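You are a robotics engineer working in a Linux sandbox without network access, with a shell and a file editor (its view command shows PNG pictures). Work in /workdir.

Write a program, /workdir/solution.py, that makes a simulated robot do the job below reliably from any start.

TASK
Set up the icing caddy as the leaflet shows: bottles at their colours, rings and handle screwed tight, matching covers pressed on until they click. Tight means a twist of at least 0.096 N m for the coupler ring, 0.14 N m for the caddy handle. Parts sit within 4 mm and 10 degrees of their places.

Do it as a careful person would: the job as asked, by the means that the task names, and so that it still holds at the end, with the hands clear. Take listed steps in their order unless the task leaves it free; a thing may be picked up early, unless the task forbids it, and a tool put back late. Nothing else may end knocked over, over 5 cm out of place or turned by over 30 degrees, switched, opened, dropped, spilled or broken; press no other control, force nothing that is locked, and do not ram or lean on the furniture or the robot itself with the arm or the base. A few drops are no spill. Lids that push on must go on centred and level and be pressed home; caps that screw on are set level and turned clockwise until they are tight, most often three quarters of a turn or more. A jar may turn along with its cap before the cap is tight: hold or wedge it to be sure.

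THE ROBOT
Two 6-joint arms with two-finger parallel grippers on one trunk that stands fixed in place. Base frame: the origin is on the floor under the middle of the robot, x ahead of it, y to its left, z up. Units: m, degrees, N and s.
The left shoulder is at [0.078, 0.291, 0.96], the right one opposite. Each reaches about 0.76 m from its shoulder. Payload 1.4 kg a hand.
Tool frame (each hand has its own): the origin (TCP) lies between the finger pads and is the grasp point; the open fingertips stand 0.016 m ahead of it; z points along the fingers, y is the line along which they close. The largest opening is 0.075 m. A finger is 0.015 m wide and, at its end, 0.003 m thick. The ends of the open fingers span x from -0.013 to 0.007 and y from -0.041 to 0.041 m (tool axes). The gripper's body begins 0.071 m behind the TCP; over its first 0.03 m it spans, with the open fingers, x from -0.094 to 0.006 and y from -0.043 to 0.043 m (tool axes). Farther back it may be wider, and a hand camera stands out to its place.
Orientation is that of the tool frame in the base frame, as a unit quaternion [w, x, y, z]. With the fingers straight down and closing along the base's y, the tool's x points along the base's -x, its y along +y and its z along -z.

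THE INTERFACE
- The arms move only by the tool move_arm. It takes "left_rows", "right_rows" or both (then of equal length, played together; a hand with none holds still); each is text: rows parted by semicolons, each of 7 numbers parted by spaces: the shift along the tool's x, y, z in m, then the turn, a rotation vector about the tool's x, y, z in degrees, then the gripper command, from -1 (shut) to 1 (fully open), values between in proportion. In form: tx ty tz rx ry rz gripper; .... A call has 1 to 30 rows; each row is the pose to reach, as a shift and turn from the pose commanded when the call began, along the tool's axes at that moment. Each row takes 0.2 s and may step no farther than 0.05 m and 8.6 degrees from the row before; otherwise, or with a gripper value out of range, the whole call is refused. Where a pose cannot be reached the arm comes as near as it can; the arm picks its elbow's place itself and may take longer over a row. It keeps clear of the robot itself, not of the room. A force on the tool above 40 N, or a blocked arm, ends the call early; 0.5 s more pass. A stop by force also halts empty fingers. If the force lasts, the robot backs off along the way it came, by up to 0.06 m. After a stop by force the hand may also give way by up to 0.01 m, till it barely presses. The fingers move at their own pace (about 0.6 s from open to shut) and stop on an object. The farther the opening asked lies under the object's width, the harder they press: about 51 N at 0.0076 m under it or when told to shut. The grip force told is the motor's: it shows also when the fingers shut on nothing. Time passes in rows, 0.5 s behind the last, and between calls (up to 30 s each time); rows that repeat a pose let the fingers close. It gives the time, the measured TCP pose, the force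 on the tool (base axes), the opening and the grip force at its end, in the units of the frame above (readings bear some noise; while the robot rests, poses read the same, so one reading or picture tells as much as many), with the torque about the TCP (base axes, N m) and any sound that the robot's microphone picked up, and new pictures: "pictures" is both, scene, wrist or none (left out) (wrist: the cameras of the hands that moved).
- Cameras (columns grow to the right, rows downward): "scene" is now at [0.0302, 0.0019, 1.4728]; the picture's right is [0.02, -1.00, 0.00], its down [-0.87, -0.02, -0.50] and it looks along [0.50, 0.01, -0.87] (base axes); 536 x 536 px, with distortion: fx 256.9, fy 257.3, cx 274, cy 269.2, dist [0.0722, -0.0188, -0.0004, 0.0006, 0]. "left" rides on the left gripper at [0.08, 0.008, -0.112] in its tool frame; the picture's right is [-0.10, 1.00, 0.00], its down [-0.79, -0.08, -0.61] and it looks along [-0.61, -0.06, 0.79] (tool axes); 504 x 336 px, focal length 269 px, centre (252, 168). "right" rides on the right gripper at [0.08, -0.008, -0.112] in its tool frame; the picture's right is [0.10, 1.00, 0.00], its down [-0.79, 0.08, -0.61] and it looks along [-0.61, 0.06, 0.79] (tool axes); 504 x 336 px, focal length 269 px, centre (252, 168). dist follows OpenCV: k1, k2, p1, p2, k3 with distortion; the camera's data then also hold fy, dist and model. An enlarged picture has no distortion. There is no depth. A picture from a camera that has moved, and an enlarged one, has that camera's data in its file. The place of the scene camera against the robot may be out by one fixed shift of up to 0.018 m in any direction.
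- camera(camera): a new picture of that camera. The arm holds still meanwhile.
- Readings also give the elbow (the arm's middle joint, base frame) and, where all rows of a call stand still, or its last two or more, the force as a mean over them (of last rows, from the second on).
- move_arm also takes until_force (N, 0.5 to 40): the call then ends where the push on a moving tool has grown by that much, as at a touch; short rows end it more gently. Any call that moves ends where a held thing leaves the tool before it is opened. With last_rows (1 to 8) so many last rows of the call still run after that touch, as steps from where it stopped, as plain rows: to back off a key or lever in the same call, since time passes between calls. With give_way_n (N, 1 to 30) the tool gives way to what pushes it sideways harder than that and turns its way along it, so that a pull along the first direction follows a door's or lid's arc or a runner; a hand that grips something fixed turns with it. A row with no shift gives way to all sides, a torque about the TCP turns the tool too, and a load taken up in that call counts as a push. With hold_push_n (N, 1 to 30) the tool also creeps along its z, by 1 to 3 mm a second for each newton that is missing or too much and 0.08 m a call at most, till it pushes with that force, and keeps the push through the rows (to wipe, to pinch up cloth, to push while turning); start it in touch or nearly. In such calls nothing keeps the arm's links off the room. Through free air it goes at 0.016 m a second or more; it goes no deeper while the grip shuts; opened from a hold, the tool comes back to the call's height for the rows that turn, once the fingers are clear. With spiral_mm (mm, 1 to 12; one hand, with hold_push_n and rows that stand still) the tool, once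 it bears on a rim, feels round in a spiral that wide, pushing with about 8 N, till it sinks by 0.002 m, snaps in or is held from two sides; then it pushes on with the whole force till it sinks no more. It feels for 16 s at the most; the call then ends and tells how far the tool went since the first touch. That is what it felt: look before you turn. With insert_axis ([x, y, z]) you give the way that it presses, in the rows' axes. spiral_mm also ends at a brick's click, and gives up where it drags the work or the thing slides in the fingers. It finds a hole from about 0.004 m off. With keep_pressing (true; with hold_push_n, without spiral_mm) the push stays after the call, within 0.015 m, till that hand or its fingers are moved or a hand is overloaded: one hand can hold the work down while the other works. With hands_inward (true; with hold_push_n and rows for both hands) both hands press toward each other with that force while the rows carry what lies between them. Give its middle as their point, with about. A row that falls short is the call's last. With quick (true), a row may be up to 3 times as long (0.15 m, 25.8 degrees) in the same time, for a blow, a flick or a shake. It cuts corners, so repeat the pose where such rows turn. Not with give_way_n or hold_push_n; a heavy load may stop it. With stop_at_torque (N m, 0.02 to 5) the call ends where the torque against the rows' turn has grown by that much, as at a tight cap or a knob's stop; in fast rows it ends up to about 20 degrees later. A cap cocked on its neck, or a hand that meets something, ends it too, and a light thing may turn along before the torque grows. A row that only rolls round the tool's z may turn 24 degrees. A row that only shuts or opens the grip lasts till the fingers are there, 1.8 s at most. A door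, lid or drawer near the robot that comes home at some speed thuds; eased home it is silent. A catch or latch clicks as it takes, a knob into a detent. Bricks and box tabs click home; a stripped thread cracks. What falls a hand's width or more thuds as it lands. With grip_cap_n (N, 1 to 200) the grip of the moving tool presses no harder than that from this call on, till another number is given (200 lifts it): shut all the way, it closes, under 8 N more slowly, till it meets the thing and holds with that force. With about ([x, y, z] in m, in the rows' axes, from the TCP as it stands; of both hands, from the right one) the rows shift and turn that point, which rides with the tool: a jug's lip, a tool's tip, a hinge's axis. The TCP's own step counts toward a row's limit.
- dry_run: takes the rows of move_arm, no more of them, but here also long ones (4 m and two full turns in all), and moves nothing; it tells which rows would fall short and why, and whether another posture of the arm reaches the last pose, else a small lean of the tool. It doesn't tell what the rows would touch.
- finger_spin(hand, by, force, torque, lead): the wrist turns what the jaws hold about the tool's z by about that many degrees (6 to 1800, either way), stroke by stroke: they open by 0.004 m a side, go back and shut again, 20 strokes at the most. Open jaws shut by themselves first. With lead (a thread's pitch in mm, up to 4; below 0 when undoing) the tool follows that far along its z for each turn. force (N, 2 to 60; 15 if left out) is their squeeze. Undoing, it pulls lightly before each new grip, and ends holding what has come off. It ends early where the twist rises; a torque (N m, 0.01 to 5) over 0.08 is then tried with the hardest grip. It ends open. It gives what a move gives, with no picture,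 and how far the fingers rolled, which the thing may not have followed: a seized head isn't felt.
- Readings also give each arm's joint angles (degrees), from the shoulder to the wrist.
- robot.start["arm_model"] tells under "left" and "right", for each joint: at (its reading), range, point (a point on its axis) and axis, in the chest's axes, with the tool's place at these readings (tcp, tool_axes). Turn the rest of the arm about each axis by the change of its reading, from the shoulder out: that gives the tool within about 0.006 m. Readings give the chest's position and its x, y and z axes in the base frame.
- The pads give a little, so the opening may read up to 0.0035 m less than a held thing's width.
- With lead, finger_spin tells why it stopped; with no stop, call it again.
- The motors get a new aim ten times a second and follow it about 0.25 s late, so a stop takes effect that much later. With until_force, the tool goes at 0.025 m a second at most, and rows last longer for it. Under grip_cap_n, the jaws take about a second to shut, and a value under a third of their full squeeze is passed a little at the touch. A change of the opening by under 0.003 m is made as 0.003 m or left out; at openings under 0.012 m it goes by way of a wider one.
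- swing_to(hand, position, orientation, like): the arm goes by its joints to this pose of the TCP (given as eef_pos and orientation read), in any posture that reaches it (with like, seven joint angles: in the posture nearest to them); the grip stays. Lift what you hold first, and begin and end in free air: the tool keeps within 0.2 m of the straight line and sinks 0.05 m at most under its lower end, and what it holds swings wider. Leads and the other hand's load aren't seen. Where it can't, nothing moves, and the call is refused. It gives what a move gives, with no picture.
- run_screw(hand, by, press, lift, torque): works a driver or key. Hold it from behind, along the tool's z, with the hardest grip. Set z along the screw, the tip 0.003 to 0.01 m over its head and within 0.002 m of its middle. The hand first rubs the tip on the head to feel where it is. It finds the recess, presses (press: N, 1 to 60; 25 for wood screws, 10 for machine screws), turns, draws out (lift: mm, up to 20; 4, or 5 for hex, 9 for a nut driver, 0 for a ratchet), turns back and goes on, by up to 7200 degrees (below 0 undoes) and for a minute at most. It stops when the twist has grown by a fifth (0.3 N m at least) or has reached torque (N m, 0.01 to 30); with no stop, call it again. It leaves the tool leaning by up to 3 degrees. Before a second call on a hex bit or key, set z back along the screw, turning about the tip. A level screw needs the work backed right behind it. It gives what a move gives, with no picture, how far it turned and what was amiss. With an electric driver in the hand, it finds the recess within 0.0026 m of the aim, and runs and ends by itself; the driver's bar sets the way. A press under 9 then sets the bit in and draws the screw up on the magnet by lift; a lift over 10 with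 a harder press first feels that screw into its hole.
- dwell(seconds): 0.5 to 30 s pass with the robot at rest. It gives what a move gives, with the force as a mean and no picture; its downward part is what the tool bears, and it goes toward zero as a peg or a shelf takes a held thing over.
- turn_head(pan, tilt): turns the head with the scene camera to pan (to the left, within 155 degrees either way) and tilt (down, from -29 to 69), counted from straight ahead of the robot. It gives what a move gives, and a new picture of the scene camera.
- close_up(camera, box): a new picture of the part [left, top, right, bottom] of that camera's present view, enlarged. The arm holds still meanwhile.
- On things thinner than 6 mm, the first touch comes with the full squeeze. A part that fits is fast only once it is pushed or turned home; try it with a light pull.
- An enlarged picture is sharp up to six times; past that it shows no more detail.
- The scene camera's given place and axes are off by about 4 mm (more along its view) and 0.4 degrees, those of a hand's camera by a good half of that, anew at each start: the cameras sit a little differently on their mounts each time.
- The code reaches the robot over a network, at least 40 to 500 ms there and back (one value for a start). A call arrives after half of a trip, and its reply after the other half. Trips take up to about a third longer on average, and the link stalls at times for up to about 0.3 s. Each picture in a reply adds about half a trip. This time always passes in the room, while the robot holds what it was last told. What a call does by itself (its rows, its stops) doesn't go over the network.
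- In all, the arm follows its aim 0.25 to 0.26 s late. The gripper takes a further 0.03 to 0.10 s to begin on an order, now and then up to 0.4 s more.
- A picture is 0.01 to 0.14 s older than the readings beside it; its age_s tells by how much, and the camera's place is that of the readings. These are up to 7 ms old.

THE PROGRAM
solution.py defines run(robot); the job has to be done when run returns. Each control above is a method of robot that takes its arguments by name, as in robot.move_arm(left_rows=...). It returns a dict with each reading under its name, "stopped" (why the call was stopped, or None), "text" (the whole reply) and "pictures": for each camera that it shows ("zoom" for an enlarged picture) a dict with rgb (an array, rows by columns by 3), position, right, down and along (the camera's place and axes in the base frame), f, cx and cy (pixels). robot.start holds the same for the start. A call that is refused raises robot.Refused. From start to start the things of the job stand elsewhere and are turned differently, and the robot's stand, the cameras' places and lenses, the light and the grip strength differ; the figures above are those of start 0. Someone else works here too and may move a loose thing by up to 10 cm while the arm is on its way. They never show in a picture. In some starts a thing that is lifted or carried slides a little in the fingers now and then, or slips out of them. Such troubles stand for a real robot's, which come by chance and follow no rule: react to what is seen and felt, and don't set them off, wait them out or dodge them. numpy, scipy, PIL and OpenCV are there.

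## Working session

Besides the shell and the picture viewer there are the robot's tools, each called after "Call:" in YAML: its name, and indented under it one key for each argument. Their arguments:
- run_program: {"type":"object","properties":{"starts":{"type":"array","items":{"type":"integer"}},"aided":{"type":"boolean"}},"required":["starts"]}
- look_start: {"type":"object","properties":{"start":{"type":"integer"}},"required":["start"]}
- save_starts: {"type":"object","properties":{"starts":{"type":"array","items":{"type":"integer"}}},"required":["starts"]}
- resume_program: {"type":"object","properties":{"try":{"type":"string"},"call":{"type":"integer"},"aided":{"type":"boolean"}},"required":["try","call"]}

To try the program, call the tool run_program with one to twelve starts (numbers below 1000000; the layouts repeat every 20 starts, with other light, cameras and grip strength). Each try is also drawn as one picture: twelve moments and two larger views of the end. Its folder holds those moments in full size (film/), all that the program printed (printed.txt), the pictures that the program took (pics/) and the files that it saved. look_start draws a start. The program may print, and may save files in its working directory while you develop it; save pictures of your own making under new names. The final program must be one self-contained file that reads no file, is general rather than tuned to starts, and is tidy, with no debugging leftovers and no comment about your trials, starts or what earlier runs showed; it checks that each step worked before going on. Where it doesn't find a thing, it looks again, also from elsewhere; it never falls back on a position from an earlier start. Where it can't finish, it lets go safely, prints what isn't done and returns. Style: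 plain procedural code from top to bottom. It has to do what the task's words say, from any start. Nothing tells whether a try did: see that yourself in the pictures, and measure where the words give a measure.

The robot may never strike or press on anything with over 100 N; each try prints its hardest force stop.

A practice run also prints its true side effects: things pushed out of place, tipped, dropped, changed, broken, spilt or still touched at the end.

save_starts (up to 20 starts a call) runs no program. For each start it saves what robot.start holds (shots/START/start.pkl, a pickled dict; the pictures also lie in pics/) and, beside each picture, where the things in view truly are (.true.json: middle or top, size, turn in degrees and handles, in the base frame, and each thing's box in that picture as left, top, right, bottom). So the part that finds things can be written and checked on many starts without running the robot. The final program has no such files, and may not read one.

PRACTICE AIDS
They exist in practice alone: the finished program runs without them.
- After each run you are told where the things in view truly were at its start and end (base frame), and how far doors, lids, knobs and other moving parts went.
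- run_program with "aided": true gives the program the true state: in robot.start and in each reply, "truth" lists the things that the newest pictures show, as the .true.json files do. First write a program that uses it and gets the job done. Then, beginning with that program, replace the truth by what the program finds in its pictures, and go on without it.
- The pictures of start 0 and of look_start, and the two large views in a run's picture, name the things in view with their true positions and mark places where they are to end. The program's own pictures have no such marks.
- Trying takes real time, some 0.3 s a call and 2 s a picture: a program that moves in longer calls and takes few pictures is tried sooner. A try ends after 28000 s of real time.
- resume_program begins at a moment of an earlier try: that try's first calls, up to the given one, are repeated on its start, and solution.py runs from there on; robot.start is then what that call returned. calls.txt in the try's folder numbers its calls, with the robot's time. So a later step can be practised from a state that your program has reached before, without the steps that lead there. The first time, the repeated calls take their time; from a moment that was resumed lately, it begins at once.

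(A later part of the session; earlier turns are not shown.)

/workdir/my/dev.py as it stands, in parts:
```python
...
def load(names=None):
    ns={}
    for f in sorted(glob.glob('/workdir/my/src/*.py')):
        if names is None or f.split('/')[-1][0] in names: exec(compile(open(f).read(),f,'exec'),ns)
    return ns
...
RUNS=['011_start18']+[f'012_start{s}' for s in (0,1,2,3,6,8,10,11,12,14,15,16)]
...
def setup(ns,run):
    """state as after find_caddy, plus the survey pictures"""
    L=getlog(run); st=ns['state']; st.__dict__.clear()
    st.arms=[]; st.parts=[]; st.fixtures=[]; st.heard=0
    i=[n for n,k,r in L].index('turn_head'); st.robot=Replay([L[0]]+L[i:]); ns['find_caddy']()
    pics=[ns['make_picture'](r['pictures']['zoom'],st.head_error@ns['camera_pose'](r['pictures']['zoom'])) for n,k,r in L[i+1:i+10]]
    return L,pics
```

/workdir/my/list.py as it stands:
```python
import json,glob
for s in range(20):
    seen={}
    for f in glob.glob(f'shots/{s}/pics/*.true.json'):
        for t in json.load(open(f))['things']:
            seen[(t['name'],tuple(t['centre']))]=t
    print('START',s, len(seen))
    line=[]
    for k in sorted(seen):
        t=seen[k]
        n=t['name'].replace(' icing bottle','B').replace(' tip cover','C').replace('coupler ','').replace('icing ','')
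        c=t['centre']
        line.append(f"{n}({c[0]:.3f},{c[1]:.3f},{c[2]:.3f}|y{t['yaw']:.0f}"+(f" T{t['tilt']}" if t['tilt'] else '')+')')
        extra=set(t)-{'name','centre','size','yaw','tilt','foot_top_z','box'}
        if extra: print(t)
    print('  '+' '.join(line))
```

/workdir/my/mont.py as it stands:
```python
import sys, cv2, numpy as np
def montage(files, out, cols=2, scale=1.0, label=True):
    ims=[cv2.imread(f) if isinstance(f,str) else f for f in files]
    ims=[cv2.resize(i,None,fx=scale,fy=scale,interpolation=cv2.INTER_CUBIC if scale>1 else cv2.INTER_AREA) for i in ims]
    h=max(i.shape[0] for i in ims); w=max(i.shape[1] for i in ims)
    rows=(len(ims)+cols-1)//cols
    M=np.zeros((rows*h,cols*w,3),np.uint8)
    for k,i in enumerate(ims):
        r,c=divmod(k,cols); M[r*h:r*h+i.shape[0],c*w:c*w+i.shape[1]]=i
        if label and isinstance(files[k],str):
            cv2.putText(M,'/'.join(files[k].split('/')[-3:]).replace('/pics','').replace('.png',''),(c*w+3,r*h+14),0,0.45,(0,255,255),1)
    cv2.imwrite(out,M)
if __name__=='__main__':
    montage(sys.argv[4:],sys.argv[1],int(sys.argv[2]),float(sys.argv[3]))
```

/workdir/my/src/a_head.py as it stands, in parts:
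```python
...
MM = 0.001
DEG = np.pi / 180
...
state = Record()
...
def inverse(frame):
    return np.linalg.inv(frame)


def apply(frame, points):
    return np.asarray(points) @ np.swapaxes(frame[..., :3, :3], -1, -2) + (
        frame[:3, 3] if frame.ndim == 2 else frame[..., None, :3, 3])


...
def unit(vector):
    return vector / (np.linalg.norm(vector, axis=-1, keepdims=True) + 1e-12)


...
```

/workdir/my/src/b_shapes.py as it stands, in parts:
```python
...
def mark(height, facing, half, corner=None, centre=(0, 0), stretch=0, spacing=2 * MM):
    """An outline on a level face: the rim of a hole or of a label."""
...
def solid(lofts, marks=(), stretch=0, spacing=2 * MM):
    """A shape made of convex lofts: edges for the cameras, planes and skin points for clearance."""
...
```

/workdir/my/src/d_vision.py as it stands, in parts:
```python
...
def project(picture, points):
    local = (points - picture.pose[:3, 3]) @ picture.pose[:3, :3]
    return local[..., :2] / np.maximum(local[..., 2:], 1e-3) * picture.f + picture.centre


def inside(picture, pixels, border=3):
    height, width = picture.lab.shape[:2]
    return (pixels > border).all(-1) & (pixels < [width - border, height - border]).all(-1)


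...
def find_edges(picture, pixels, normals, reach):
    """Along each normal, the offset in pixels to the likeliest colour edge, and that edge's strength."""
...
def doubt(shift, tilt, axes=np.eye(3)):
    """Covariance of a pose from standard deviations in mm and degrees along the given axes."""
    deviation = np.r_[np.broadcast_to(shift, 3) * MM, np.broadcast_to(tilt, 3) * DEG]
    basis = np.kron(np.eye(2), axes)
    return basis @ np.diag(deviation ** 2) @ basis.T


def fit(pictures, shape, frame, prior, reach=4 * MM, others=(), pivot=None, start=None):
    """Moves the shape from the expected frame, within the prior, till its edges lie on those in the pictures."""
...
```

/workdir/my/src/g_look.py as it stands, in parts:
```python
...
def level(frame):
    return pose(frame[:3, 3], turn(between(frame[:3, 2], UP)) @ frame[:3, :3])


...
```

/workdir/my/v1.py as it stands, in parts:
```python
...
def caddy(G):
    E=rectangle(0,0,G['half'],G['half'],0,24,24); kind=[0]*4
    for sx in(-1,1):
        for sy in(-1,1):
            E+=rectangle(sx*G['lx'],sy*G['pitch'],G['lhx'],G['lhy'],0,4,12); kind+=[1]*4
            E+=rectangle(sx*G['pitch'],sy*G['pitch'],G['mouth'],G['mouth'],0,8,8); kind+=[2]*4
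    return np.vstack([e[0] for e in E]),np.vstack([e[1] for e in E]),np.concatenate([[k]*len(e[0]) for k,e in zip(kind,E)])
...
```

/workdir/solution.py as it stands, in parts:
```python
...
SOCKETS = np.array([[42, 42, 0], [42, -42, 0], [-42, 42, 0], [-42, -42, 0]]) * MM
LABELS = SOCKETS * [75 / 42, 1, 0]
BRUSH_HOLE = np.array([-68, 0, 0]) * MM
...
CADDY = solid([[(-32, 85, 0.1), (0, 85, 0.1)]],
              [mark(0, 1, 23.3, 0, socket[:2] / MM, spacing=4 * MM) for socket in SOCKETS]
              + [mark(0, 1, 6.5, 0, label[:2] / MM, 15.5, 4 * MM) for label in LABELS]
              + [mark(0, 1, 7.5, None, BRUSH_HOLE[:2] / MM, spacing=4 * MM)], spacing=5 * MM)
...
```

```bash
cd /workdir; cat my/src/f_room.py my/src/g_look.py my/x1.py my/dbg.py my/dev.py
```

```text
# ---------------------------------------------------------------- clearance and routes

PARKED = np.array([-20, -15, 75, 70, 90, 0]) * DEG
FINGER_SKIN, PALM_SKIN = (np.vstack([piece.skin for piece in pieces]) for pieces in (FINGER, PALM))
FAR = 30 * MM


def thing(kind, shape, frame, colour=None):
    return Record(kind=kind, shape=shape, pose=frame, colour=colour, place=None)


def everything(*but):
    """All things that stand still, but for the given ones."""
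    held = [arm.held for arm in state.arms]
    return [one for one in state.fixtures + state.parts if not any(one is other for other in held + list(but))]


def gaps(points, things, floor=True):
    """How far each point (poses by points by 3) stays from the table and the things, up to FAR."""
    out = np.minimum(points[..., 2] - state.table, FAR) if floor else np.full(points.shape[:2], FAR)
    low, high = points.min(1) - FAR, points.max(1) + FAR
    for one in things:
        corners = apply(one.pose, one.shape.corners)
        first, last = corners.min(0), corners.max(0)
        rows = np.flatnonzero(((low < last) & (high > first)).all(1))
        row, column = np.nonzero((abs(points[rows] - (first + last) / 2) < (last - first) / 2 + FAR).all(2))
        near = rows[row], column
        for planes in placed(one.shape.hulls, one.pose):
            out[near] = np.minimum(out[near], (points[near] @ planes[:, :3].T + planes[:, 3]).max(1))
    return out


def finger_frames(opening):
    return [pose((0, side * opening / 2, 0), np.diag([1, side, 1])) for side in (1, -1)]


def hand_skin(opening):
    return np.vstack([apply(frame, FINGER_SKIN) for frame in finger_frames(opening)] + [PALM_SKIN])


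def hand_hulls(arm):
    tool = tool_of(arm)
    fingers = [placed([piece.planes for piece in FINGER], tool @ frame) for frame in finger_frames(arm.width)]
    return fingers[0] + fingers[1] + placed([piece.planes for piece in PALM], tool)


def hand_room(tools, opening, things, floor=True):
    """The hand's clearance at each tool pose; its far parts count as a little thicker than they are."""
    skin = hand_skin(opening)
    return np.concatenate([(gaps(apply(tools[k:k + 200], skin), things, floor) - 0.02 * norm(skin)).min(1)
                           for k in range(0, len(tools), 200)] + [np.zeros(0)])


def arm_room(arm, joints, things):
    """The clearance of the forearm's end from the things, and of the hand from the upper arm."""
    shoulder, elbow, end, tool = links(arm.sign, joints)
    under = end[:, None] + np.array([[0, 0, -55], [35, 0, -40], [-35, 0, -40], [0, 35, -40], [0, -35, -40]]) * MM
    hand = apply(tool, np.array([CAMERA_PLACE, [0, 0, 0]]))
    way = unit(elbow - shoulder)[:, None]
    share = np.clip(((hand - shoulder[:, None]) * way).sum(2, keepdims=True), -0.1, UPPER_ARM)
    apart = norm(hand - shoulder[:, None] - share * way).min(1)
    return np.minimum(gaps(under + arm.model[24:], things).min(1), apart - 0.085)


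def room_at(arm, joints, things):
    tools = shifted(forward(arm.sign, joints), arm.model[24:])
    room = np.minimum(hand_room(tools, arm.width, things), arm_room(arm, joints, things))
    if arm.held:
        room = np.minimum(room, gaps(apply(tools @ arm.grip, arm.held.shape.skin), things).min(1))
    return room


def route(arm, goal):
    """Joint waypoints to the goal that keep clear of everything, by the shortest of many detours."""
    start, things = joints_of(arm), everything()
    random = np.random.default_rng(0)
    detours = [[]]
    for share in np.linspace(0.05, 1, 12):
        for high in (PARKED, PARKED + np.array([0, 0, -10, -40, 0, 0]) * DEG):
            first, second = (end + share * (high - end) * [0, 1, 1, 1, 0.3, 0.3] for end in (start, goal))
            detours += [[first], [second], [(first + second) / 2], [first, second]]
    detours += [[via + random.normal(0, 6 * DEG, 6) for via in vias] for vias in detours[1:] * 2]
    paths = sorted((np.array([start, *vias, goal]) for vias in detours), key=lambda p: norm(np.diff(p, axis=0)).sum())
    end_room = room_at(arm, np.array([start, goal]), things)
    end_tips = forward(arm.sign, np.array([start, goal]))[:, :3, 3]
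    best, best_slack = None, -8 * MM
    for path in paths:
        if (path[1:-1] < JOINT_RANGE[0] + 8 * DEG).any() or (path[1:-1] > JOINT_RANGE[1] - 8 * DEG).any():
            continue
        joints = subdivide(arm.sign, path, 0.3)
        away = norm(forward(arm.sign, joints)[:, None, :3, 3] - end_tips)
        wanted = np.minimum((end_room - 1 * MM + 0.15 * away).min(1), 20 * MM)
        slack = (room_at(arm, joints, things) - wanted).min()
        if slack > best_slack:
            best, best_slack = path[1:], slack
        if slack >= 0:
            break
    if best is None:
        raise Trouble("no free way for the arm")
    return best


def anchor(arm):
    """After a stop the robot's aim is not known exactly; a swing to a known pose makes it so again."""
    tool = forward(arm.sign, arm.aim)
    x, y, z, w = Rotation.from_matrix(tool[:3, :3]).as_quat()
    try:
        note_reply(arm, state.robot.swing_to(hand=arm.side, position=tool[:3, 3].tolist(), orientation=[w, x, y, z]))
        arm.lost = False
    except state.robot.Refused:
        pass


def travel(arm, goal):
    if not follow(arm, route(arm, goal)):
        raise Trouble("the arm was stopped on its way")
    if arm.lost:
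        anchor(arm)


def park(arm):
    if abs(joints_of(arm) - PARKED).max() > 8 * DEG:
        travel(arm, PARKED)


# ---------------------------------------------------------------- looking, and learning the arms' errors

def zoom_box(lens, frame, point, half):
    """The part of a camera's view that holds a ball round the point."""
    local = apply(inverse(frame), point)
    size = np.array(lens["rgb"].shape[1::-1])
    centre = local[:2] / local[2] * lens["f"] + [lens["cx"], lens["cy"]]
    reach = np.clip(half * lens["f"] * norm(local) / local[2] ** 2, size.min() / 12, size.min() / 2) * size / size.min()
    centre = np.clip(centre, reach, size - reach)
    return [int(value) for value in np.r_[centre - reach, centre + reach]]


def head_look(point, half):
    box = zoom_box(state.head, state.head_error @ camera_pose(state.head), point, half)
    data = state.robot.close_up(camera="scene", box=box)["pictures"]["zoom"]
    return make_picture(data, state.head_error @ camera_pose(data), sum(map(hand_hulls, state.arms), []))


def hand_look(arm, point, half):
    box = zoom_box(arm.lens, true_camera(arm, arm.motors, arm.play, arm.model), point, half)
    data = state.robot.close_up(camera=arm.side, box=box)["pictures"]["zoom"]
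    note_motors(arm, solve(arm.sign, camera_pose(data) @ inverse(arm.mount))[0])
    return make_picture(data, true_camera(arm, arm.motors, arm.play, arm.model), hand_hulls(arm)[:9])


def hulls_of(things):
    return sum((placed(one.shape.hulls, one.pose) for one in things), [])


def level(frame):
    return pose(frame[:3, 3], turn(between(frame[:3, 2], UP)) @ frame[:3, :3])


def find_caddy():
    """Finds the caddy with the head camera, and sets that camera's pose right by it."""
    for pan in (0, 15, -15):
        state.head = state.robot.turn_head(pan=pan, tilt=55)["pictures"]["scene"]
        state.head_error = np.eye(4)
        wide = head_look(np.array([0.5, 0.5 * np.tan(pan * DEG), 0.8]), 0.3)
        frames = [pose((x, y, 0.8), turn(UP * yaw * DEG)) for x in np.arange(0.3, 0.75, 0.1)
                  for y in np.arange(-0.3, 0.35, 0.1) for yaw in range(-32, 33, 4)]
        fits = [fit([wide], CADDY, frame, doubt(20, 1)) for frame in best_scans(wide, CADDY, frames, 0.06, 4, 2)]
        found = max(fits, key=lambda one: one.support)
        found = fit([head_look(found.pivot, 0.12)], CADDY, found.pose, doubt(10, 1))
        if found.support > 0.5:
            state.caddy = thing("caddy", CADDY, level(found.pose))
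            state.head_error = state.caddy.pose @ inverse(found.pose)
            state.table = found.pose[2, 3] - CADDY_HEIGHT - TRAY_HEIGHT
            state.fixtures.append(state.caddy)
            return
    raise Trouble("the caddy was not found")


def calibration_views(arm, count):
    """Joint angles, as unlike as may be, from which the hand camera sees the whole caddy."""
    low, high = np.array([[-15, -20, 45, -10, 50, -80], [75, 55, 125, 75, 130, 80]]) * DEG
    joints = np.random.default_rng(1).uniform(low, high, (40000, 6))
    tools, target = forward(arm.sign, joints), state.caddy.pose[:3, 3]
    cameras = tools @ arm.mount
    x, y, z = apply(inverse(cameras), target[None])[:, 0].T
    in_view = (abs(x / z) < 0.4) & (abs(y / z + 0.18) < 0.18) & (abs(z - 0.32) < 0.1)
    from_above = unit(cameras[:, :3, 3] - target)[:, 2] > 0.5
    joints = joints[in_view & from_above & (tools[:, 2, 3] > target[2] + 0.17)]
    joints = joints[room_at(arm, joints, everything()) > 20 * MM]
    chosen = [joints[norm(joints - np.median(joints, axis=0)).argmin()]]
    while len(chosen) < count:
        chosen.append(joints[norm((joints[:, None] - np.array(chosen)) * [2, 1.5, 1.5, 1, 1, 1]).min(1).argmax()])
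    return chosen


def learn(arm):
    """Fits the arm's error model to all its sightings of the caddy."""
    motors, play, seen, expected, weights = (np.array(column) for column in zip(*arm.sightings))

    def misfit(scaled):
        error = expected[:, 0] @ inverse(true_camera(arm, motors, play, scaled * MODEL_DOUBT)) @ expected[:, 1]
        change = np.column_stack([(error - seen)[:, :3, 3], turn_vector(error[:, :3, :3] @ seen[:, :3, :3].mT)])
        return np.r_[(weights @ change[..., None]).ravel(), scaled]

    arm.model = least_squares(misfit, arm.model / MODEL_DOUBT, loss="soft_l1", f_scale=2, diff_step=None).x * MODEL_DOUBT


def sight_caddy(arm):
    caddy = state.caddy.pose
    picture = hand_look(arm, caddy[:3, 3], 0.12 if arm.sightings else 0.16)
    eye, look = picture.pose[:3, 3], unit(caddy[:3, 3] - picture.pose[:3, 3])
    frames = [turned(caddy, look * roll * DEG, eye) for roll in range(-8, 9, 2)]
    others = hulls_of(state.parts)
    fits = [fit([picture], CADDY, frame, doubt(20, 5), 6 * MM, others, frame[:3, 3])
            for frame in best_scans(picture, CADDY, frames, 0.05, 2, 4) + [caddy]]
    found = max(fits, key=lambda one: one.support)
    if found.support > 0.45 and found.count > 120:
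        weights = inverse(np.linalg.cholesky(found.doubt + doubt(0.3, 0.05)))
        arm.sightings.append((arm.motors, arm.play, found.pose, [picture.pose, caddy], weights))
        learn(arm)


def calibrate(arm):
    arm.sightings = []
    views = calibration_views(arm, 16)
    while views and len(arm.sightings) < 10:
        nearest = norm(np.array(views[:10 - len(arm.sightings)]) - joints_of(arm)).argmin() if arm.sightings else 0
        travel(arm, views.pop(nearest))
        sight_caddy(arm)
    park(arm)
    if len(arm.sightings) < 6:
        raise Trouble(f"the {arm.side} hand's camera does not find the caddy")


def run(robot):
    state.robot, state.heard, state.parts, state.table = robot, 0, [], 0.76
    state.arms = [make_arm(robot.start, side) for side in SIDES]
    state.fixtures = [thing("stand", box(200, 500, -300, 0, spacing=0.1), pose((-0.035, 0, 0.9)))]
    for arm in state.arms:
        arm.lost = False
        park(arm)
    find_caddy()
    c = state.caddy.pose[:3, 3]
    for x in (-0.12, 0.16):
        for y in (-0.27, 0, 0.27):
            head_look(np.array([c[0] + x, c[1] + y, 0.79]), 0.2)
    head_look(np.array([0.8, c[1], 0.88]), 0.3)
    if CAL:
      for arm in state.arms:
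        say('before', (arm.aim - arm.motors) / DEG)
        anchor(arm)
        say('after', (arm.aim - arm.motors) / DEG, arm.lost)
        calibrate(arm)
        say(len(arm.sightings), arm.model[:18] / DEG, arm.model[18:21] / MM, arm.model[21:24] / DEG, arm.model[24:] / MM)
CAL = True

# ======== development only
import pickle, time, traceback
np.set_printoptions(precision=2, suppress=True, linewidth=200)
class Logged:
    def __init__(s, robot):
        s.r = robot; s.start = robot.start; s.Refused = robot.Refused; s.log = [('start', {}, s.strip(robot.start))]; s.truth = robot.start.get('truth'); s.last = robot.start; s.waited = 0
    def strip(s, r):
        r = dict(r)
        if 'pictures' in r: r['pictures'] = {k: {**v, 'rgb': cv2.imencode('.png', v['rgb'])[1]} for k, v in r['pictures'].items()}
        return r
    def __getattr__(s, name):
        def call(**k):
            t = time.time()
            try: r = getattr(s.r, name)(**k)
            except s.Refused as e:
                s.log.append((name, k, {'refused': str(e)})); print('REFUSED', name, e); raise
            s.waited += time.time() - t
            s.log.append((name, k, s.strip(r)))
            if 't' in r: s.last = r
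            if r.get('truth') is not None: s.truth = r['truth']
            if r.get('stopped') or any('out of reach' in key for key in r): print(f'  [{len(s.log)-1}] STOP', r.get('stopped'), [key for key in r if 'reach' in key])
            for key in r:
                if 'sound' in key or 'micro' in key or 'heard' in key: print(f'  [{len(s.log)-1}]', key, r[key])
            return r
        return call
def say(*a): print(f'[{len(state.robot.log)-1}]', *a)
_run = run
def run(robot):
    logged = robot if type(robot).__name__ == 'Replay' else Logged(robot); t = time.time()
    try: _run(logged)
    except Exception: print(traceback.format_exc()[-1500:])
    finally:
        print('real time', round(time.time() - t), 'robot', round(logged.waited), 'calls', len(logged.log), 'sim', logged.last['t'])
        if logged is not robot: pickle.dump(logged.log, open('log.pkl', 'wb'))
import sys,glob,pickle,json,time
sys.path.insert(0,'/workdir/my')
from mont import montage
def load(names=None):
    ns={}
    for f in sorted(glob.glob('/workdir/my/src/*.py')):
        if names is None or f.split('/')[-1][0] in names: exec(compile(open(f).read(),f,'exec'),ns)
    return ns
import numpy as np, cv2
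np.set_printoptions(precision=4,suppress=True,linewidth=180)
def camT(c):
    R=np.column_stack([c['right'],c['down'],c['along']]); u,_,v=np.linalg.svd(R); M=np.eye(4); M[:3,:3]=u@v; M[:3,3]=c['position']; return M
def canvas(pic,k=1,gamma=1): return cv2.resize((np.clip(pic.rgb,0,1)**gamma*255).astype(np.uint8)[...,::-1],None,fx=k,fy=k,interpolation=cv2.INTER_CUBIC)
def dots(im,uv,k=1,col=(255,0,255)):
    for u,v in uv*k:
        if 1<=u<im.shape[1]-1 and 1<=v<im.shape[0]-1: im[int(v-.5):int(v-.5)+2,int(u-.5):int(u-.5)+2]=col
    return im
def crop(im,uv,size):
    c=((uv.min(0)+uv.max(0))/2).astype(int); h=int(max(np.ptp(uv,axis=0).max()*.6,10))
    p=cv2.copyMakeBorder(im,h,h,h,h,cv2.BORDER_CONSTANT); return cv2.resize(p[c[1]:c[1]+2*h,c[0]:c[0]+2*h],(size,size),interpolation=cv2.INTER_AREA)
def readpic(path):
    d=json.load(open(path.replace('.png','.json'))); d={k:(np.array(v) if isinstance(v,list) else v) for k,v in d.items()}
    d['rgb']=cv2.imread(path)[...,::-1].copy(); return d
def getlog(run):
    L=pickle.load(open(f'/workdir/runs/{run}/log.pkl','rb'))
    for n,k,r in L:
        for v in r.get('pictures',{}).values(): v['rgb']=cv2.imdecode(v['rgb'],1)
    return L
class Replay:
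    class Refused(Exception): pass
    def __init__(s,L): s.L=L; s.start=L[0][2]; s.log=[L[0]]; s.last=s.start; s.waited=0; s.truth=None
    def __getattr__(s,name):
        def call(**k):
            i=len(s.log)
            if i>=len(s.L): raise SystemExit('log ends')
            if s.L[i][0]!=name: raise SystemExit(f'call {i}: log has {s.L[i][0]}, program asks {name}')
            s.log.append(s.L[i]); r=s.L[i][2]
            if 'refused' in r: raise s.Refused(r['refused'])
            if 't' in r: s.last=r
            if r.get('truth') is not None: s.truth=r['truth']
            return r
        return call
RUNS=['011_start18']+[f'012_start{s}' for s in (0,1,2,3,6,8,10,11,12,14,15,16)]
def truths(L):
    seen={}
    for n,k,r in L:
        for t in r.get('truth') or []: seen[(t['name'],tuple(t['centre']))]=t
    return list(seen.values())
def setup(ns,run):
    """state as after find_caddy, plus the survey pictures"""
    L=getlog(run); st=ns['state']; st.__dict__.clear()
    st.arms=[]; st.parts=[]; st.fixtures=[]; st.heard=0
    i=[n for n,k,r in L].index('turn_head'); st.robot=Replay([L[0]]+L[i:]); ns['find_caddy']()
    pics=[ns['make_picture'](r['pictures']['zoom'],st.head_error@ns['camera_pose'](r['pictures']['zoom'])) for n,k,r in L[i+1:i+10]]
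    return L,pics
```

View /workdir/start0/pics/000_scene.png

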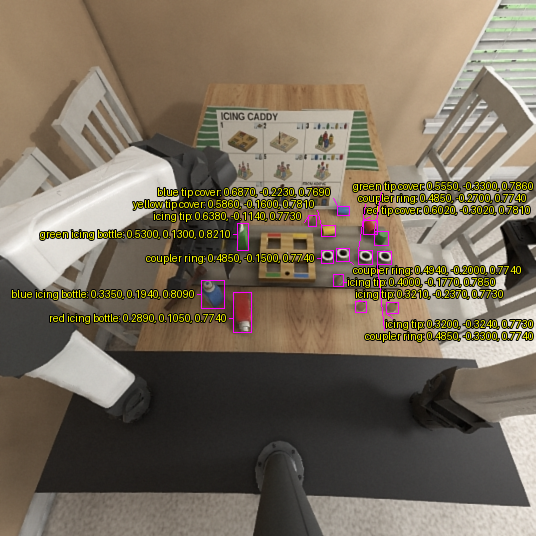

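```bash
cd /workdir; python3 my/list.py | head -80; ls runs; ls runs/012_start0 runs/012_start0/pics | head -40; cat my/mont.py
```

```text
START 0 16
  blueB(0.335,0.194,0.809|y139) blueC(0.687,-0.223,0.769|y177 T89) ring(0.485,-0.330,0.774|y-90) ring(0.485,-0.270,0.774|y-90) ring(0.485,-0.150,0.774|y-90) ring(0.494,-0.200,0.774|y175) greenB(0.530,0.130,0.821|y-90) greenC(0.555,-0.330,0.786|y-90) tip(0.320,-0.324,0.773|y49) tip(0.321,-0.237,0.773|y104) tip(0.400,-0.177,0.785|y156) tip(0.638,-0.114,0.773|y88) redB(0.289,0.105,0.774|y-170 T90) redC(0.602,-0.302,0.781|y0 T89) yellowB(0.530,0.210,0.821|y-90) yellowC(0.586,-0.160,0.781|y103 T89)
START 1 16
  blueB(0.425,0.260,0.821|y-90) ring(0.485,-0.280,0.774|y-90) ring(0.485,-0.220,0.774|y-90) ring(0.485,-0.100,0.774|y-90) ring(0.501,-0.160,0.774|y54) greenB(0.530,0.180,0.821|y-90) greenC(0.555,-0.280,0.786|y-90) tip(0.360,-0.208,0.773|y-161) tip(0.360,-0.034,0.773|y-61) tip(0.437,-0.245,0.785|y68) tip(0.662,-0.021,0.764|y-93 T108) redB(0.425,0.180,0.821|y-90) redC(0.555,-0.220,0.786|y-90) tip brush(0.530,0.330,0.820|y-90) yellowB(0.685,0.203,0.802|y-10 T53) yellowC(0.619,-0.127,0.781|y0 T88)
START 2 16
  blueB(0.425,0.310,0.821|y-90) blueC(0.642,-0.142,0.769|y97 T90) ring(0.485,-0.230,0.774|y-90) ring(0.485,-0.170,0.774|y-90) ring(0.485,-0.110,0.774|y-90) ring(0.485,-0.050,0.774|y-90) greenB(0.530,0.230,0.821|y-90) greenC(0.657,-0.176,0.769|y75 T89) tip(0.320,-0.129,0.773|y-87) tip(0.343,0.246,0.764|y103 T108) tip(0.365,-0.159,0.773|y-152) tip(0.414,-0.091,0.785|y-90) redB(0.425,0.230,0.821|y-90) redC(0.555,-0.170,0.786|y-90) yellowB(0.530,0.310,0.821|y-90) yellowC(0.596,-0.048,0.781|y127 T89)
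START 3 16
  blueB(0.425,0.210,0.821|y-90) blueC(0.600,-0.191,0.781|y-78 T89) ring(0.460,-0.268,0.774|y-17) ring(0.485,-0.330,0.774|y-90) ring(0.485,-0.150,0.774|y-90) ring(0.501,-0.207,0.774|y-24) greenB(0.670,0.073,0.796|y77 T63) greenC(0.555,-0.330,0.786|y-90) tip(0.324,-0.196,0.773|y178) tip(0.343,-0.263,0.773|y157) tip(0.392,-0.282,0.785|y8) tip(0.415,-0.150,0.785|y-90) redB(0.425,0.130,0.821|y-90) redC(0.575,-0.272,0.781|y92 T89) yellowB(0.731,0.248,0.774|y153 T90) yellowC(0.663,-0.096,0.770|y-53 T90)
START 4 16
  blueB(0.425,0.210,0.821|y-90) blueC(0.577,-0.180,0.781|y132 T89) ring(0.485,-0.330,0.774|y-90) ring(0.485,-0.270,0.774|y-90) ring(0.485,-0.210,0.774|y-90) ring(0.485,-0.150,0.774|y-90) greenB(0.642,0.124,0.809|y95) greenC(0.555,-0.330,0.786|y-90) tip(0.327,-0.208,0.773|y-45) tip(0.336,-0.264,0.773|y-152) tip(0.385,-0.157,0.785|y-63) tip(0.429,-0.269,0.785|y157) redB(0.425,0.130,0.821|y-90) redC(0.590,-0.276,0.781|y112 T89) yellowB(0.530,0.210,0.821|y-90) yellowC(0.643,-0.133,0.769|y-155 T89)
START 5 16
  blueB(0.354,0.141,0.809|y86) ring(0.469,-0.264,0.774|y-25) ring(0.485,-0.380,0.774|y-90) ring(0.485,-0.320,0.774|y-90) ring(0.485,-0.200,0.774|y-90) greenB(0.530,0.080,0.821|y-90) greenC(0.555,-0.380,0.786|y-90) tip(0.341,-0.266,0.773|y103) tip(0.352,-0.187,0.773|y-44) tip(0.359,-0.351,0.773|y25) tip(0.567,-0.266,0.785|y-90) redB(0.425,0.080,0.821|y-90) redC(0.603,-0.351,0.781|y-67 T89) tip brush(0.530,0.230,0.820|y-90) yellowB(0.530,0.160,0.821|y-90) yellowC(0.599,-0.120,0.781|y5 T89)
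START 6 16
  blueB(0.288,0.215,0.774|y-180 T90) blueC(0.544,-0.290,0.781|y-61 T89) ring(0.485,-0.380,0.774|y-90) ring(0.485,-0.320,0.774|y-90) ring(0.485,-0.260,0.774|y-90) ring(0.485,-0.200,0.774|y-90) greenB(0.530,0.080,0.821|y-90) greenC(0.577,-0.346,0.781|y-41 T89) tip(0.331,-0.246,0.773|y-59) tip(0.340,0.053,0.764|y100 T108) tip(0.357,-0.292,0.773|y100) tip(0.394,-0.360,0.785|y-89) redB(0.425,0.080,0.821|y-90) redC(0.643,-0.326,0.769|y-175 T89) yellowB(0.530,0.160,0.821|y-90) yellowC(0.587,-0.196,0.781|y55 T89)
START 7 16
  blueB(0.345,0.218,0.809|y-175) ring(0.440,-0.219,0.774|y159) ring(0.485,-0.280,0.774|y-90) ring(0.485,-0.160,0.774|y-90) ring(0.485,-0.100,0.774|y-90) greenB(0.530,0.180,0.821|y-90) greenC(0.555,-0.280,0.786|y-90) tip(0.322,-0.203,0.773|y-29) tip(0.415,-0.280,0.785|y-90) tip(0.437,-0.131,0.785|y-6) tip(0.685,-0.211,0.764|y-67 T108) redB(0.353,0.148,0.809|y-90) redC(0.555,-0.220,0.786|y-90) tip brush(0.530,0.330,0.820|y-90) yellowB(0.530,0.260,0.821|y-90) yellowC(0.607,-0.125,0.781|y0 T89)
START 8 16
  blueB(0.425,0.210,0.821|y-90) ring(0.485,-0.330,0.774|y-90) ring(0.485,-0.270,0.774|y-90) ring(0.485,-0.210,0.774|y-90) ring(0.485,-0.150,0.774|y-90) greenB(0.693,0.113,0.798|y174 T60) greenC(0.649,-0.304,0.769|y-1 T89) tip(0.315,-0.265,0.773|y-27) tip(0.355,-0.081,0.773|y69) tip(0.414,-0.264,0.785|y105) tip(0.415,-0.330,0.785|y-90) redB(0.425,0.130,0.821|y-90) redC(0.604,-0.251,0.781|y0 T89) tip brush(0.530,0.280,0.820|y-90) yellowB(0.530,0.210,0.821|y-90) yellowC(0.555,-0.150,0.786|y-90)
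START 9 16
  blueB(0.355,0.184,0.809|y-8) blueC(0.567,-0.220,0.781|y108 T89) ring(0.485,-0.330,0.774|y-90) ring(0.485,-0.270,0.774|y-90) ring(0.485,-0.210,0.774|y-90) ring(0.485,-0.150,0.774|y-90) greenB(0.530,0.130,0.821|y-90) greenC(0.562,-0.306,0.781|y-94 T89) tip(0.359,-0.251,0.773|y-129) tip(0.386,-0.190,0.785|y120) tip(0.387,-0.146,0.785|y1) tip(0.590,-0.139,0.785|y5) redB(0.354,0.109,0.809|y-94) redC(0.680,-0.223,0.769|y-146 T89) yellowB(0.530,0.210,0.821|y-90) yellowC(0.644,-0.142,0.769|y18 T90)
START 10 16
  blueB(0.277,0.235,0.774|y-105 T90) blueC(0.681,-0.177,0.769|y180 T90) ring(0.485,-0.330,0.774|y-90) ring(0.485,-0.270,0.774|y-90) ring(0.485,-0.210,0.774|y-90) ring(0.485,-0.150,0.774|y-90) greenB(0.530,0.130,0.821|y-90) greenC(0.555,-0.330,0.786|y-90) tip(0.316,-0.341,0.773|y-12) tip(0.395,-0.141,0.785|y124) tip(0.401,-0.217,0.785|y135) tip(0.611,-0.287,0.785|y-29) redB(0.297,0.113,0.774|y88 T90) redC(0.543,-0.256,0.781|y-92 T89) yellowB(0.530,0.210,0.821|y-90) yellowC(0.619,-0.078,0.781|y0 T88)
START 11 16
  blueB(0.283,0.181,0.774|y177 T90) blueC(0.587,-0.265,0.781|y-10 T89) ring(0.485,-0.380,0.774|y-90) ring(0.485,-0.320,0.774|y-90) ring(0.485,-0.260,0.774|y-90) ring(0.485,-0.200,0.774|y-90) greenB(0.530,0.080,0.821|y-90) greenC(0.555,-0.380,0.786|y-90) tip(0.334,-0.284,0.764|y-112 T108) tip(0.346,-0.326,0.773|y-179) tip(0.359,-0.194,0.773|y134) tip(0.538,-0.313,0.785|y123) redB(0.352,0.090,0.809|y56) redC(0.652,-0.345,0.769|y103 T89) yellowB(0.530,0.160,0.821|y-90) yellowC(0.601,-0.116,0.781|y40 T89)
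START 12 16
  blueB(0.425,0.210,0.821|y-90) blueC(0.555,-0.210,0.786|y-90) ring(0.485,-0.330,0.774|y-90) ring(0.485,-0.270,0.774|y-90) ring(0.485,-0.210,0.774|y-90) ring(0.485,-0.150,0.774|y-90) greenB(0.530,0.130,0.821|y-90) greenC(0.555,-0.330,0.786|y-90) tip(0.319,-0.307,0.773|y-29) tip(0.323,-0.245,0.773|y-104) tip(0.415,-0.150,0.785|y-90) tip(0.611,-0.231,0.785|y83) redB(0.425,0.130,0.821|y-90) redC(0.534,-0.272,0.781|y100 T89) yellowB(0.677,0.173,0.782|y-162 T82) yellowC(0.711,-0.218,0.770|y-19 T90)
START 13 16
  blueB(0.330,0.209,0.809|y104) ring(0.485,-0.330,0.774|y-90) ring(0.485,-0.270,0.774|y-90) ring(0.485,-0.210,0.774|y-90) ring(0.485,-0.150,0.774|y-90) greenB(0.530,0.130,0.821|y-90) greenC(0.604,-0.292,0.781|y73 T89) tip(0.333,-0.180,0.764|y81 T108) tip(0.340,-0.243,0.773|y-142) tip(0.427,-0.204,0.785|y9) tip(0.605,-0.218,0.785|y-83) redB(0.425,0.130,0.821|y-90) redC(0.555,-0.270,0.786|y-90) tip brush(0.530,0.280,0.820|y-90) yellowB(0.530,0.210,0.821|y-90) yellowC(0.593,-0.121,0.781|y-168 T89)
START 14 16
  blueB(0.283,0.140,0.780|y90 T90) ring(0.485,-0.380,0.774|y-90) ring(0.485,-0.320,0.774|y-90) ring(0.485,-0.260,0.774|y-90) ring(0.485,-0.200,0.774|y-90) greenB(0.530,0.080,0.821|y-90) greenC(0.555,-0.380,0.786|y-90) tip(0.319,-0.308,0.773|y161) tip(0.398,-0.227,0.785|y-160) tip(0.570,-0.324,0.785|y-103) tip(0.618,-0.256,0.785|y-168) redB(0.293,0.047,0.774|y104 T90) redC(0.696,-0.260,0.769|y45 T89) tip brush(0.530,0.230,0.820|y-90) yellowB(0.530,0.160,0.821|y-90) yellowC(0.604,-0.145,0.781|y-55 T89)
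START 15 16
  blueB(0.425,0.210,0.821|y-90) ring(0.485,-0.330,0.774|y-90) ring(0.485,-0.270,0.774|y-90) ring(0.485,-0.210,0.774|y-90) ring(0.485,-0.150,0.774|y-90) greenB(0.530,0.130,0.821|y-90) greenC(0.558,-0.292,0.781|y166 T89) tip(0.355,-0.067,0.773|y-166) tip(0.382,-0.228,0.785|y-43) tip(0.607,-0.196,0.785|y121) tip(0.653,-0.065,0.773|y-50) redB(0.425,0.130,0.821|y-90) redC(0.780,-0.277,0.770|y167 T90) tip brush(0.530,0.280,0.820|y-90) yellowB(0.530,0.210,0.821|y-90) yellowC(0.555,-0.150,0.786|y-90)
START 16 16
  blueB(0.271,0.199,0.774|y-10 T90) blueC(0.555,-0.210,0.786|y-90) ring(0.470,-0.272,0.774|y76) ring(0.485,-0.330,0.774|y-90) ring(0.485,-0.210,0.774|y-90) ring(0.485,-0.150,0.774|y-90) greenB(0.530,0.130,0.821|y-90) greenC(0.608,-0.308,0.781|y0 T89) tip(0.320,-0.305,0.773|y101) tip(0.415,-0.330,0.785|y-90) tip(0.425,-0.176,0.785|y11) tip(0.611,-0.158,0.785|y-54) redB(0.292,0.124,0.774|y87 T90) redC(0.541,-0.258,0.781|y86 T89) yellowB(0.530,0.210,0.821|y-90) yellowC(0.594,-0.103,0.781|y-139 T89)
START 17 16
  blueB(0.425,0.310,0.821|y-90) blueC(0.543,-0.094,0.781|y119 T89) ring(0.485,-0.230,0.774|y-90) ring(0.485,-0.170,0.774|y-90) ring(0.485,-0.110,0.774|y-90) ring(0.485,-0.050,0.774|y-90) greenB(0.600,0.159,0.821|y0) greenC(0.555,-0.230,0.786|y-90) tip(0.333,-0.149,0.773|y98) tip(0.350,0.148,0.773|y-29) tip(0.556,-0.040,0.785|y-4) tip(0.618,-0.209,0.785|y-21) redB(0.425,0.230,0.821|y-90) redC(0.544,-0.178,0.781|y-84 T89) yellowB(0.645,0.293,0.809|y102) yellowC(0.699,-0.037,0.769|y-177 T90)
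START 18 16
  blueB(0.310,0.098,0.809|y-159) ring(0.456,-0.313,0.774|y-48) ring(0.485,-0.430,0.774|y-90) ring(0.485,-0.370,0.774|y-90) ring(0.485,-0.250,0.774|y-90) greenB(0.530,0.030,0.821|y-90) greenC(0.555,-0.430,0.786|y-90) tip(0.329,-0.293,0.773|y177) tip(0.415,-0.250,0.785|y-90) tip(0.641,-0.309,0.773|y30) tip(0.660,-0.236,0.764|y71 T108) redB(0.425,0.030,0.821|y-90) redC(0.552,-0.353,0.781|y-84 T89) tip brush(0.530,0.180,0.820|y-90) yellowB(0.530,0.110,0.821|y-90) yellowC(0.597,-0.181,0.781|y171 T89)
START 19 16
  blueB(0.425,0.210,0.821|y-90) blueC(0.555,-0.210,0.786|y-90) ring(0.485,-0.330,0.774|y-90) ring(0.485,-0.270,0.774|y-90) ring(0.485,-0.150,0.774|y-90) ring(0.505,-0.220,0.774|y93) greenB(0.648,0.122,0.809|y80) greenC(0.555,-0.330,0.786|y-90) tip(0.340,-0.154,0.764|y102 T108) tip(0.342,-0.266,0.773|y-134) tip(0.415,-0.270,0.785|y-90) tip(0.645,-0.077,0.773|y92) redB(0.425,0.130,0.821|y-90) redC(0.647,-0.247,0.769|y118 T89) yellowB(0.530,0.210,0.821|y-90) yellowC(0.654,-0.188,0.769|y-109 T89)
002_start1
003_start1
004_start0
004_start10
004_start2
004_start3
004_start4
004_start5
004_start6
004_start7
004_start8
004_start9
005_start1
005_start8
006_start1
007_start15
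008_start15
009_start15
010_start1
010_start18
011_start18
012_start0
012_start1
012_start10
012_start11
012_start12
012_start14
012_start15
012_start16
012_start2
012_start3
012_start6
012_start8
runs/012_start0:
calls.txt
film
film.png
log.pkl
pics
printed.txt
solution.py

runs/012_start0/pics:
000_left.json
000_left.png
000_right.json
000_right.png
000_scene.json
000_scene.png
004_scene.json
004_scene.png
005_zoom.json
005_zoom.png
006_zoom.json
006_zoom.png
008_zoom.json
008_zoom.png
009_zoom.json
009_zoom.png
010_zoom.json
010_zoom.png
011_zoom.json
011_zoom.png
012_zoom.json
012_zoom.png
013_zoom.json
013_zoom.png
014_zoom.json
014_zoom.png
018_zoom.json
018_zoom.png
020_zoom.json
020_zoom.png
import sys, cv2, numpy as np
def montage(files, out, cols=2, scale=1.0, label=True):
    ims=[cv2.imread(f) if isinstance(f,str) else f for f in files]
    ims=[cv2.resize(i,None,fx=scale,fy=scale,interpolation=cv2.INTER_CUBIC if scale>1 else cv2.INTER_AREA) for i in ims]
    h=max(i.shape[0] for i in ims); w=max(i.shape[1] for i in ims)
    rows=(len(ims)+cols-1)//cols
    M=np.zeros((rows*h,cols*w,3),np.uint8)
    for k,i in enumerate(ims):
        r,c=divmod(k,cols); M[r*h:r*h+i.shape[0],c*w:c*w+i.shape[1]]=i
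        if label and isinstance(files[k],str):
            cv2.putText(M,'/'.join(files[k].split('/')[-3:]).replace('/pics','').replace('.png',''),(c*w+3,r*h+14),0,0.45,(0,255,255),1)
    cv2.imwrite(out,M)
if __name__=='__main__':
    montage(sys.argv[4:],sys.argv[1],int(sys.argv[2]),float(sys.argv[3]))
```

```bash
cd /workdir; mkdir -p tmp; p=runs/012_start14/pics; python3 my/mont.py tmp/a.png 3 1 $p/005_zoom.png $p/006_zoom.png $p/014_zoom.png $p/010_zoom.png $p/009_zoom.png $p/008_zoom.png; ls $p | head -30; cat runs/012_start14/calls.txt | head -16
```

```text
000_left.json
000_left.png
000_right.json
000_right.png
000_scene.json
000_scene.png
004_scene.json
004_scene.png
005_zoom.json
005_zoom.png
006_zoom.json
006_zoom.png
008_zoom.json
008_zoom.png
009_zoom.json
009_zoom.png
010_zoom.json
010_zoom.png
011_zoom.json
011_zoom.png
012_zoom.json
012_zoom.png
013_zoom.json
013_zoom.png
014_zoom.json
014_zoom.png
018_zoom.json
018_zoom.png
020_zoom.json
020_zoom.png
1 3.4 s move_arm
2 6.2 s move_arm
3 7.4 s turn_head
4 7.5 s close_up
5 12.9 s close_up
6 13.1 s close_up
7 13.2 s close_up
8 13.3 s close_up
9 13.5 s close_up
10 13.6 s close_up
11 13.8 s close_up
12 13.9 s close_up
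13 14.8 s swing_to
14 18.4 s move_arm
15 18.5 s close_up
16 20.9 s move_arm
```

View /workdir/tmp/a.png

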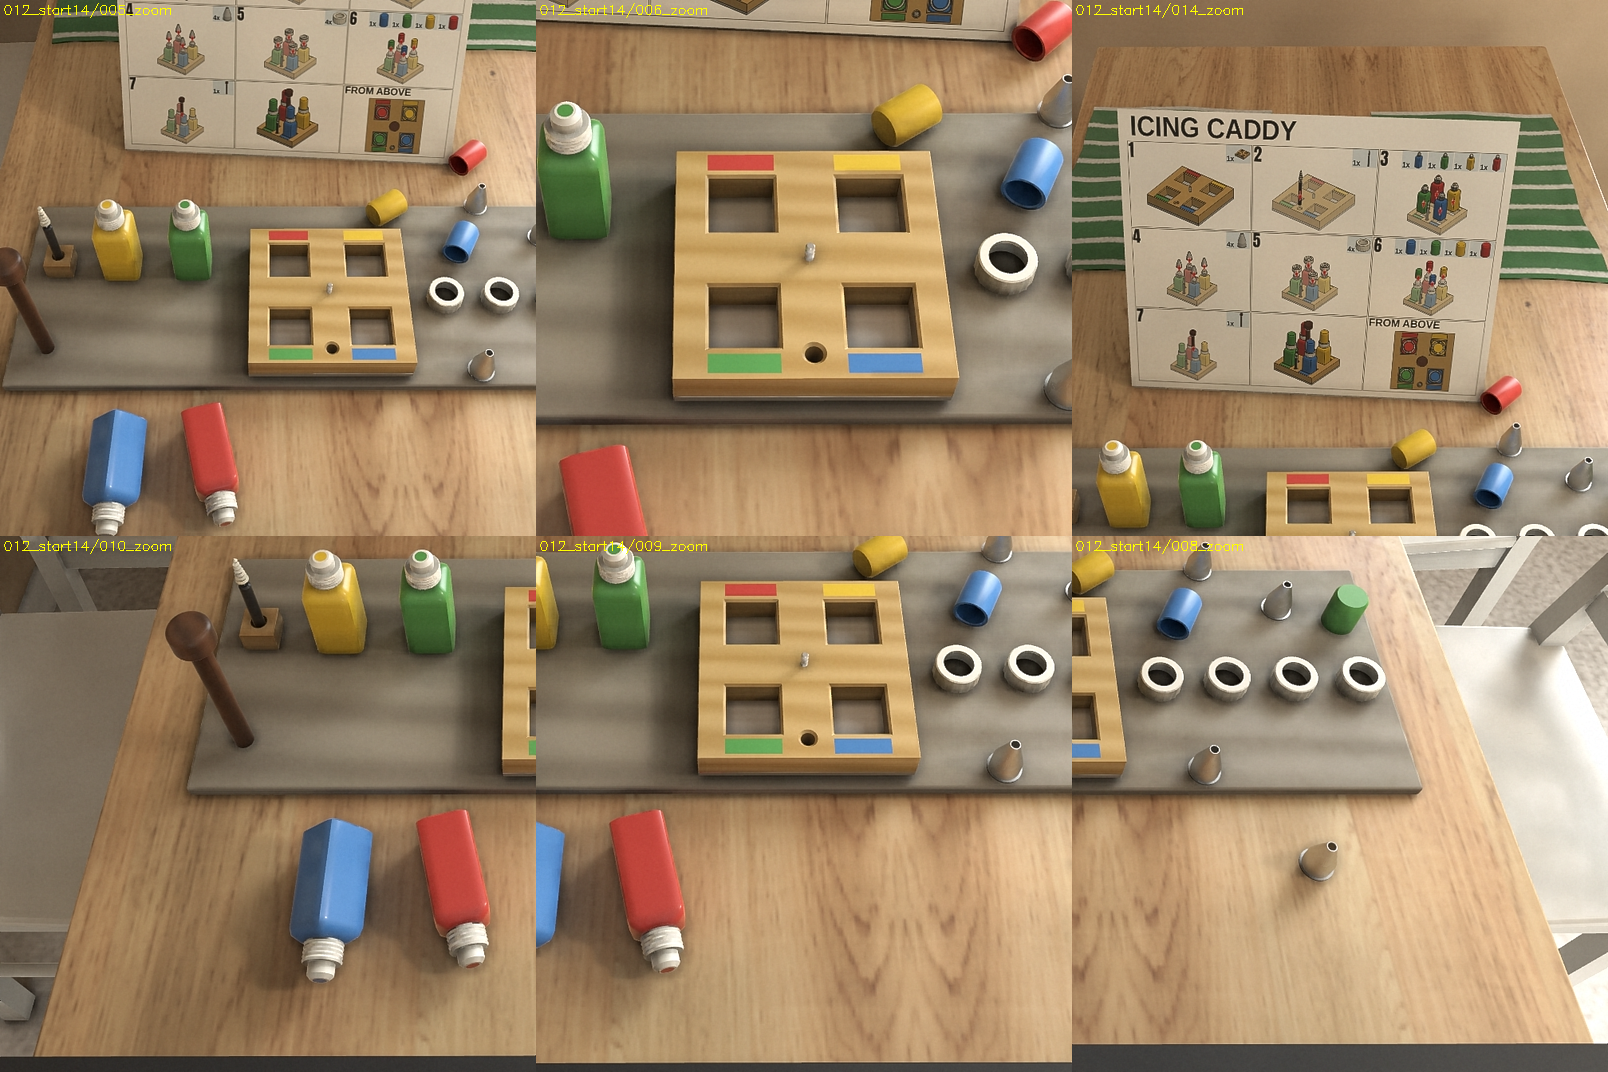

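```bash
cd /workdir; cat > my/t.py <<'E'
from dev import *
ns=load('abcdefg'); globals().update({k:v for k,v in ns.items() if not k.startswith('__')})
TOP=solid([[(-0.01,85,0.1),(0,85,0.1)]],[mark(0, 1, 23.15, 0, socket[:2] / MM, spacing=4 * MM) for socket in SOCKETS]
              + [mark(0, 1, 6.5, 0, label[:2] / MM, 15.5, 4 * MM) for label in LABELS]
              + [mark(0, 1, 7.25, None, BRUSH_HOLE[:2] / MM, spacing=4 * MM)], spacing=5 * MM)
TOP.edges=CADDY.edges[CADDY.edges[:,2]>-1e-5]
def edge_off(pics,C,p0,p1,n,reach=8):
    P=apply(C,np.linspace(p0,p1,80)*MM); out=[]
    for pic in pics:
        px=project(pic,P); q=project(pic,P+C[:3,:3]@np.array(n)*MM)-px; a=unit(px[-1]-px[0]); nn=np.array([a[1],-a[0]]); k=q@nn
        ok=inside(pic,px,12)
        if ok.sum()<5: continue
        o,s=find_edges(pic,px[ok],np.tile(nn,(ok.sum(),1)),reach); out+=list((o/k[ok])[s>1.5])
    return np.median(out) if out else np.nan
for run in RUNS:
    L,pics=setup(ns,run); C0=state.caddy.pose
    raw=inverse(state.head_error)
    for p in pics: p.pose=raw@p.pose
    C=level(raw@C0)
    f=fit(pics[1:2],TOP,C,doubt(10,0.6)); g=fit(pics[1:2],CADDY,C,doubt(10,0.6),1*MM,start=f.pose)
    s=run
    for F in (f,g):
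        C=F.pose
        s+=f' | {C[:3,3]/MM} tilt {C[:2,2]/DEG} s{F.support:.2f} '+' '.join(f'{v:.1f}' for v in [edge_off(pics[2:8],C,(141.7,-300,-30),(141.7,300,-30),(1,0,0),4),edge_off(pics[2:8],C,(-98,-300,-30),(-98,300,-30),(1,0,0),2),edge_off(pics[2:8],C,(-90,338,-30),(130,338,-30),(0,1,0),4),edge_off(pics[2:8],C,(-90,-338,-30),(130,-338,-30),(0,1,0),4)])
    np.set_printoptions(precision=1); print(s)
E
cd my; python3 t.py
```

```text
011_start18 | [ 480.1697 -112.5246  812.0802] tilt [-0.4522 -0.0576] s0.84 -0.1 1.3 0.4 0.6 | [ 480.6537 -112.5938  811.4852] tilt [-0.4663 -0.0445] s0.80 -0.1 1.1 0.7 0.3
012_start0 | [475.  -28.3 797.4] tilt [0.2 0. ] s0.85 -0.1 1.6 -0.1 0.2 | [475.5 -28.3 796.7] tilt [0.2 0.1] s0.86 -0.2 1.4 0.4 0.1
012_start1 | [471.4  18.2 803.7] tilt [0.2 0.1] s0.89 -0.1 1.3 -0.2 0.3 | [471.6  18.2 803.4] tilt [0.1 0.1] s0.89 -0.1 1.2 0.0 0.3
012_start2 | [470.8  79.6 797.3] tilt [0.3 0.2] s0.89 0.1 1.5 -0.4 0.1 | [470.9  79.6 797.2] tilt [0.3 0.2] s0.87 0.1 1.4 -0.3 0.2
012_start3 | [474.5 -11.6 801.4] tilt [-0.2  0.2] s0.86 -0.1 1.4 0.1 0.3 | [475.  -11.6 800.7] tilt [-0.3  0.2] s0.88 -0.2 1.2 0.4 0.0
012_start6 | [460.3 -71.7 807.6] tilt [ 0.3 -0.1] s0.85 0.0 1.5 0.2 0.5 | [460.6 -71.8 807.2] tilt [ 0.2 -0. ] s0.86 -0.0 1.4 0.5 0.5
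012_start8 | [474.5 -19.6 802.3] tilt [-1.3 -0.1] s0.67 -2.7 -0.1 -1.1 0.8 | [474.6 -19.6 802.1] tilt [-1.4 -0.1] s0.71 -2.7 -0.1 -1.0 0.6
012_start10 | [471.4 -32.8 804.8] tilt [ 0.1 -0.1] s0.88 0.0 1.3 -0.2 0.1 | [471.6 -32.8 804.5] tilt [ 0.1 -0.1] s0.87 -0.1 1.3 0.1 0.2
012_start11 | [473.6 -74.1 800.2] tilt [ 0.1 -0.3] s0.86 -0.0 1.5 -0.1 0.4 | [473.8 -74.1 800. ] tilt [ 0.1 -0.2] s0.87 -0.1 1.4 -0.0 0.3
012_start12 | [484.5 -15.9 799.6] tilt [0.1 0.3] s0.85 -0.2 1.3 -0.0 0.3 | [484.8 -15.9 799.2] tilt [0.1 0.3] s0.86 -0.3 1.1 0.2 0.1
012_start14 | [465.3 -63.1 809.4] tilt [0.3 0.1] s0.91 0.0 1.2 0.4 1.0 | [465.6 -63.1 809. ] tilt [0.2 0.2] s0.90 0.0 1.1 0.8 1.0
012_start15 | [483.6 -21.6 801.7] tilt [-0.2  0. ] s0.89 -0.3 1.2 -0.3 -0.0 | [483.9 -21.6 801.3] tilt [-0.2  0.1] s0.90 -0.3 1.1 0.1 -0.0
012_start16 | [474.7 -30.2 813.3] tilt [-0.3  0.2] s0.87 -0.2 1.3 -0.1 0.2 | [474.9 -30.2 813. ] tilt [-0.4  0.3] s0.88 -0.4 1.2 0.4 0.4
```

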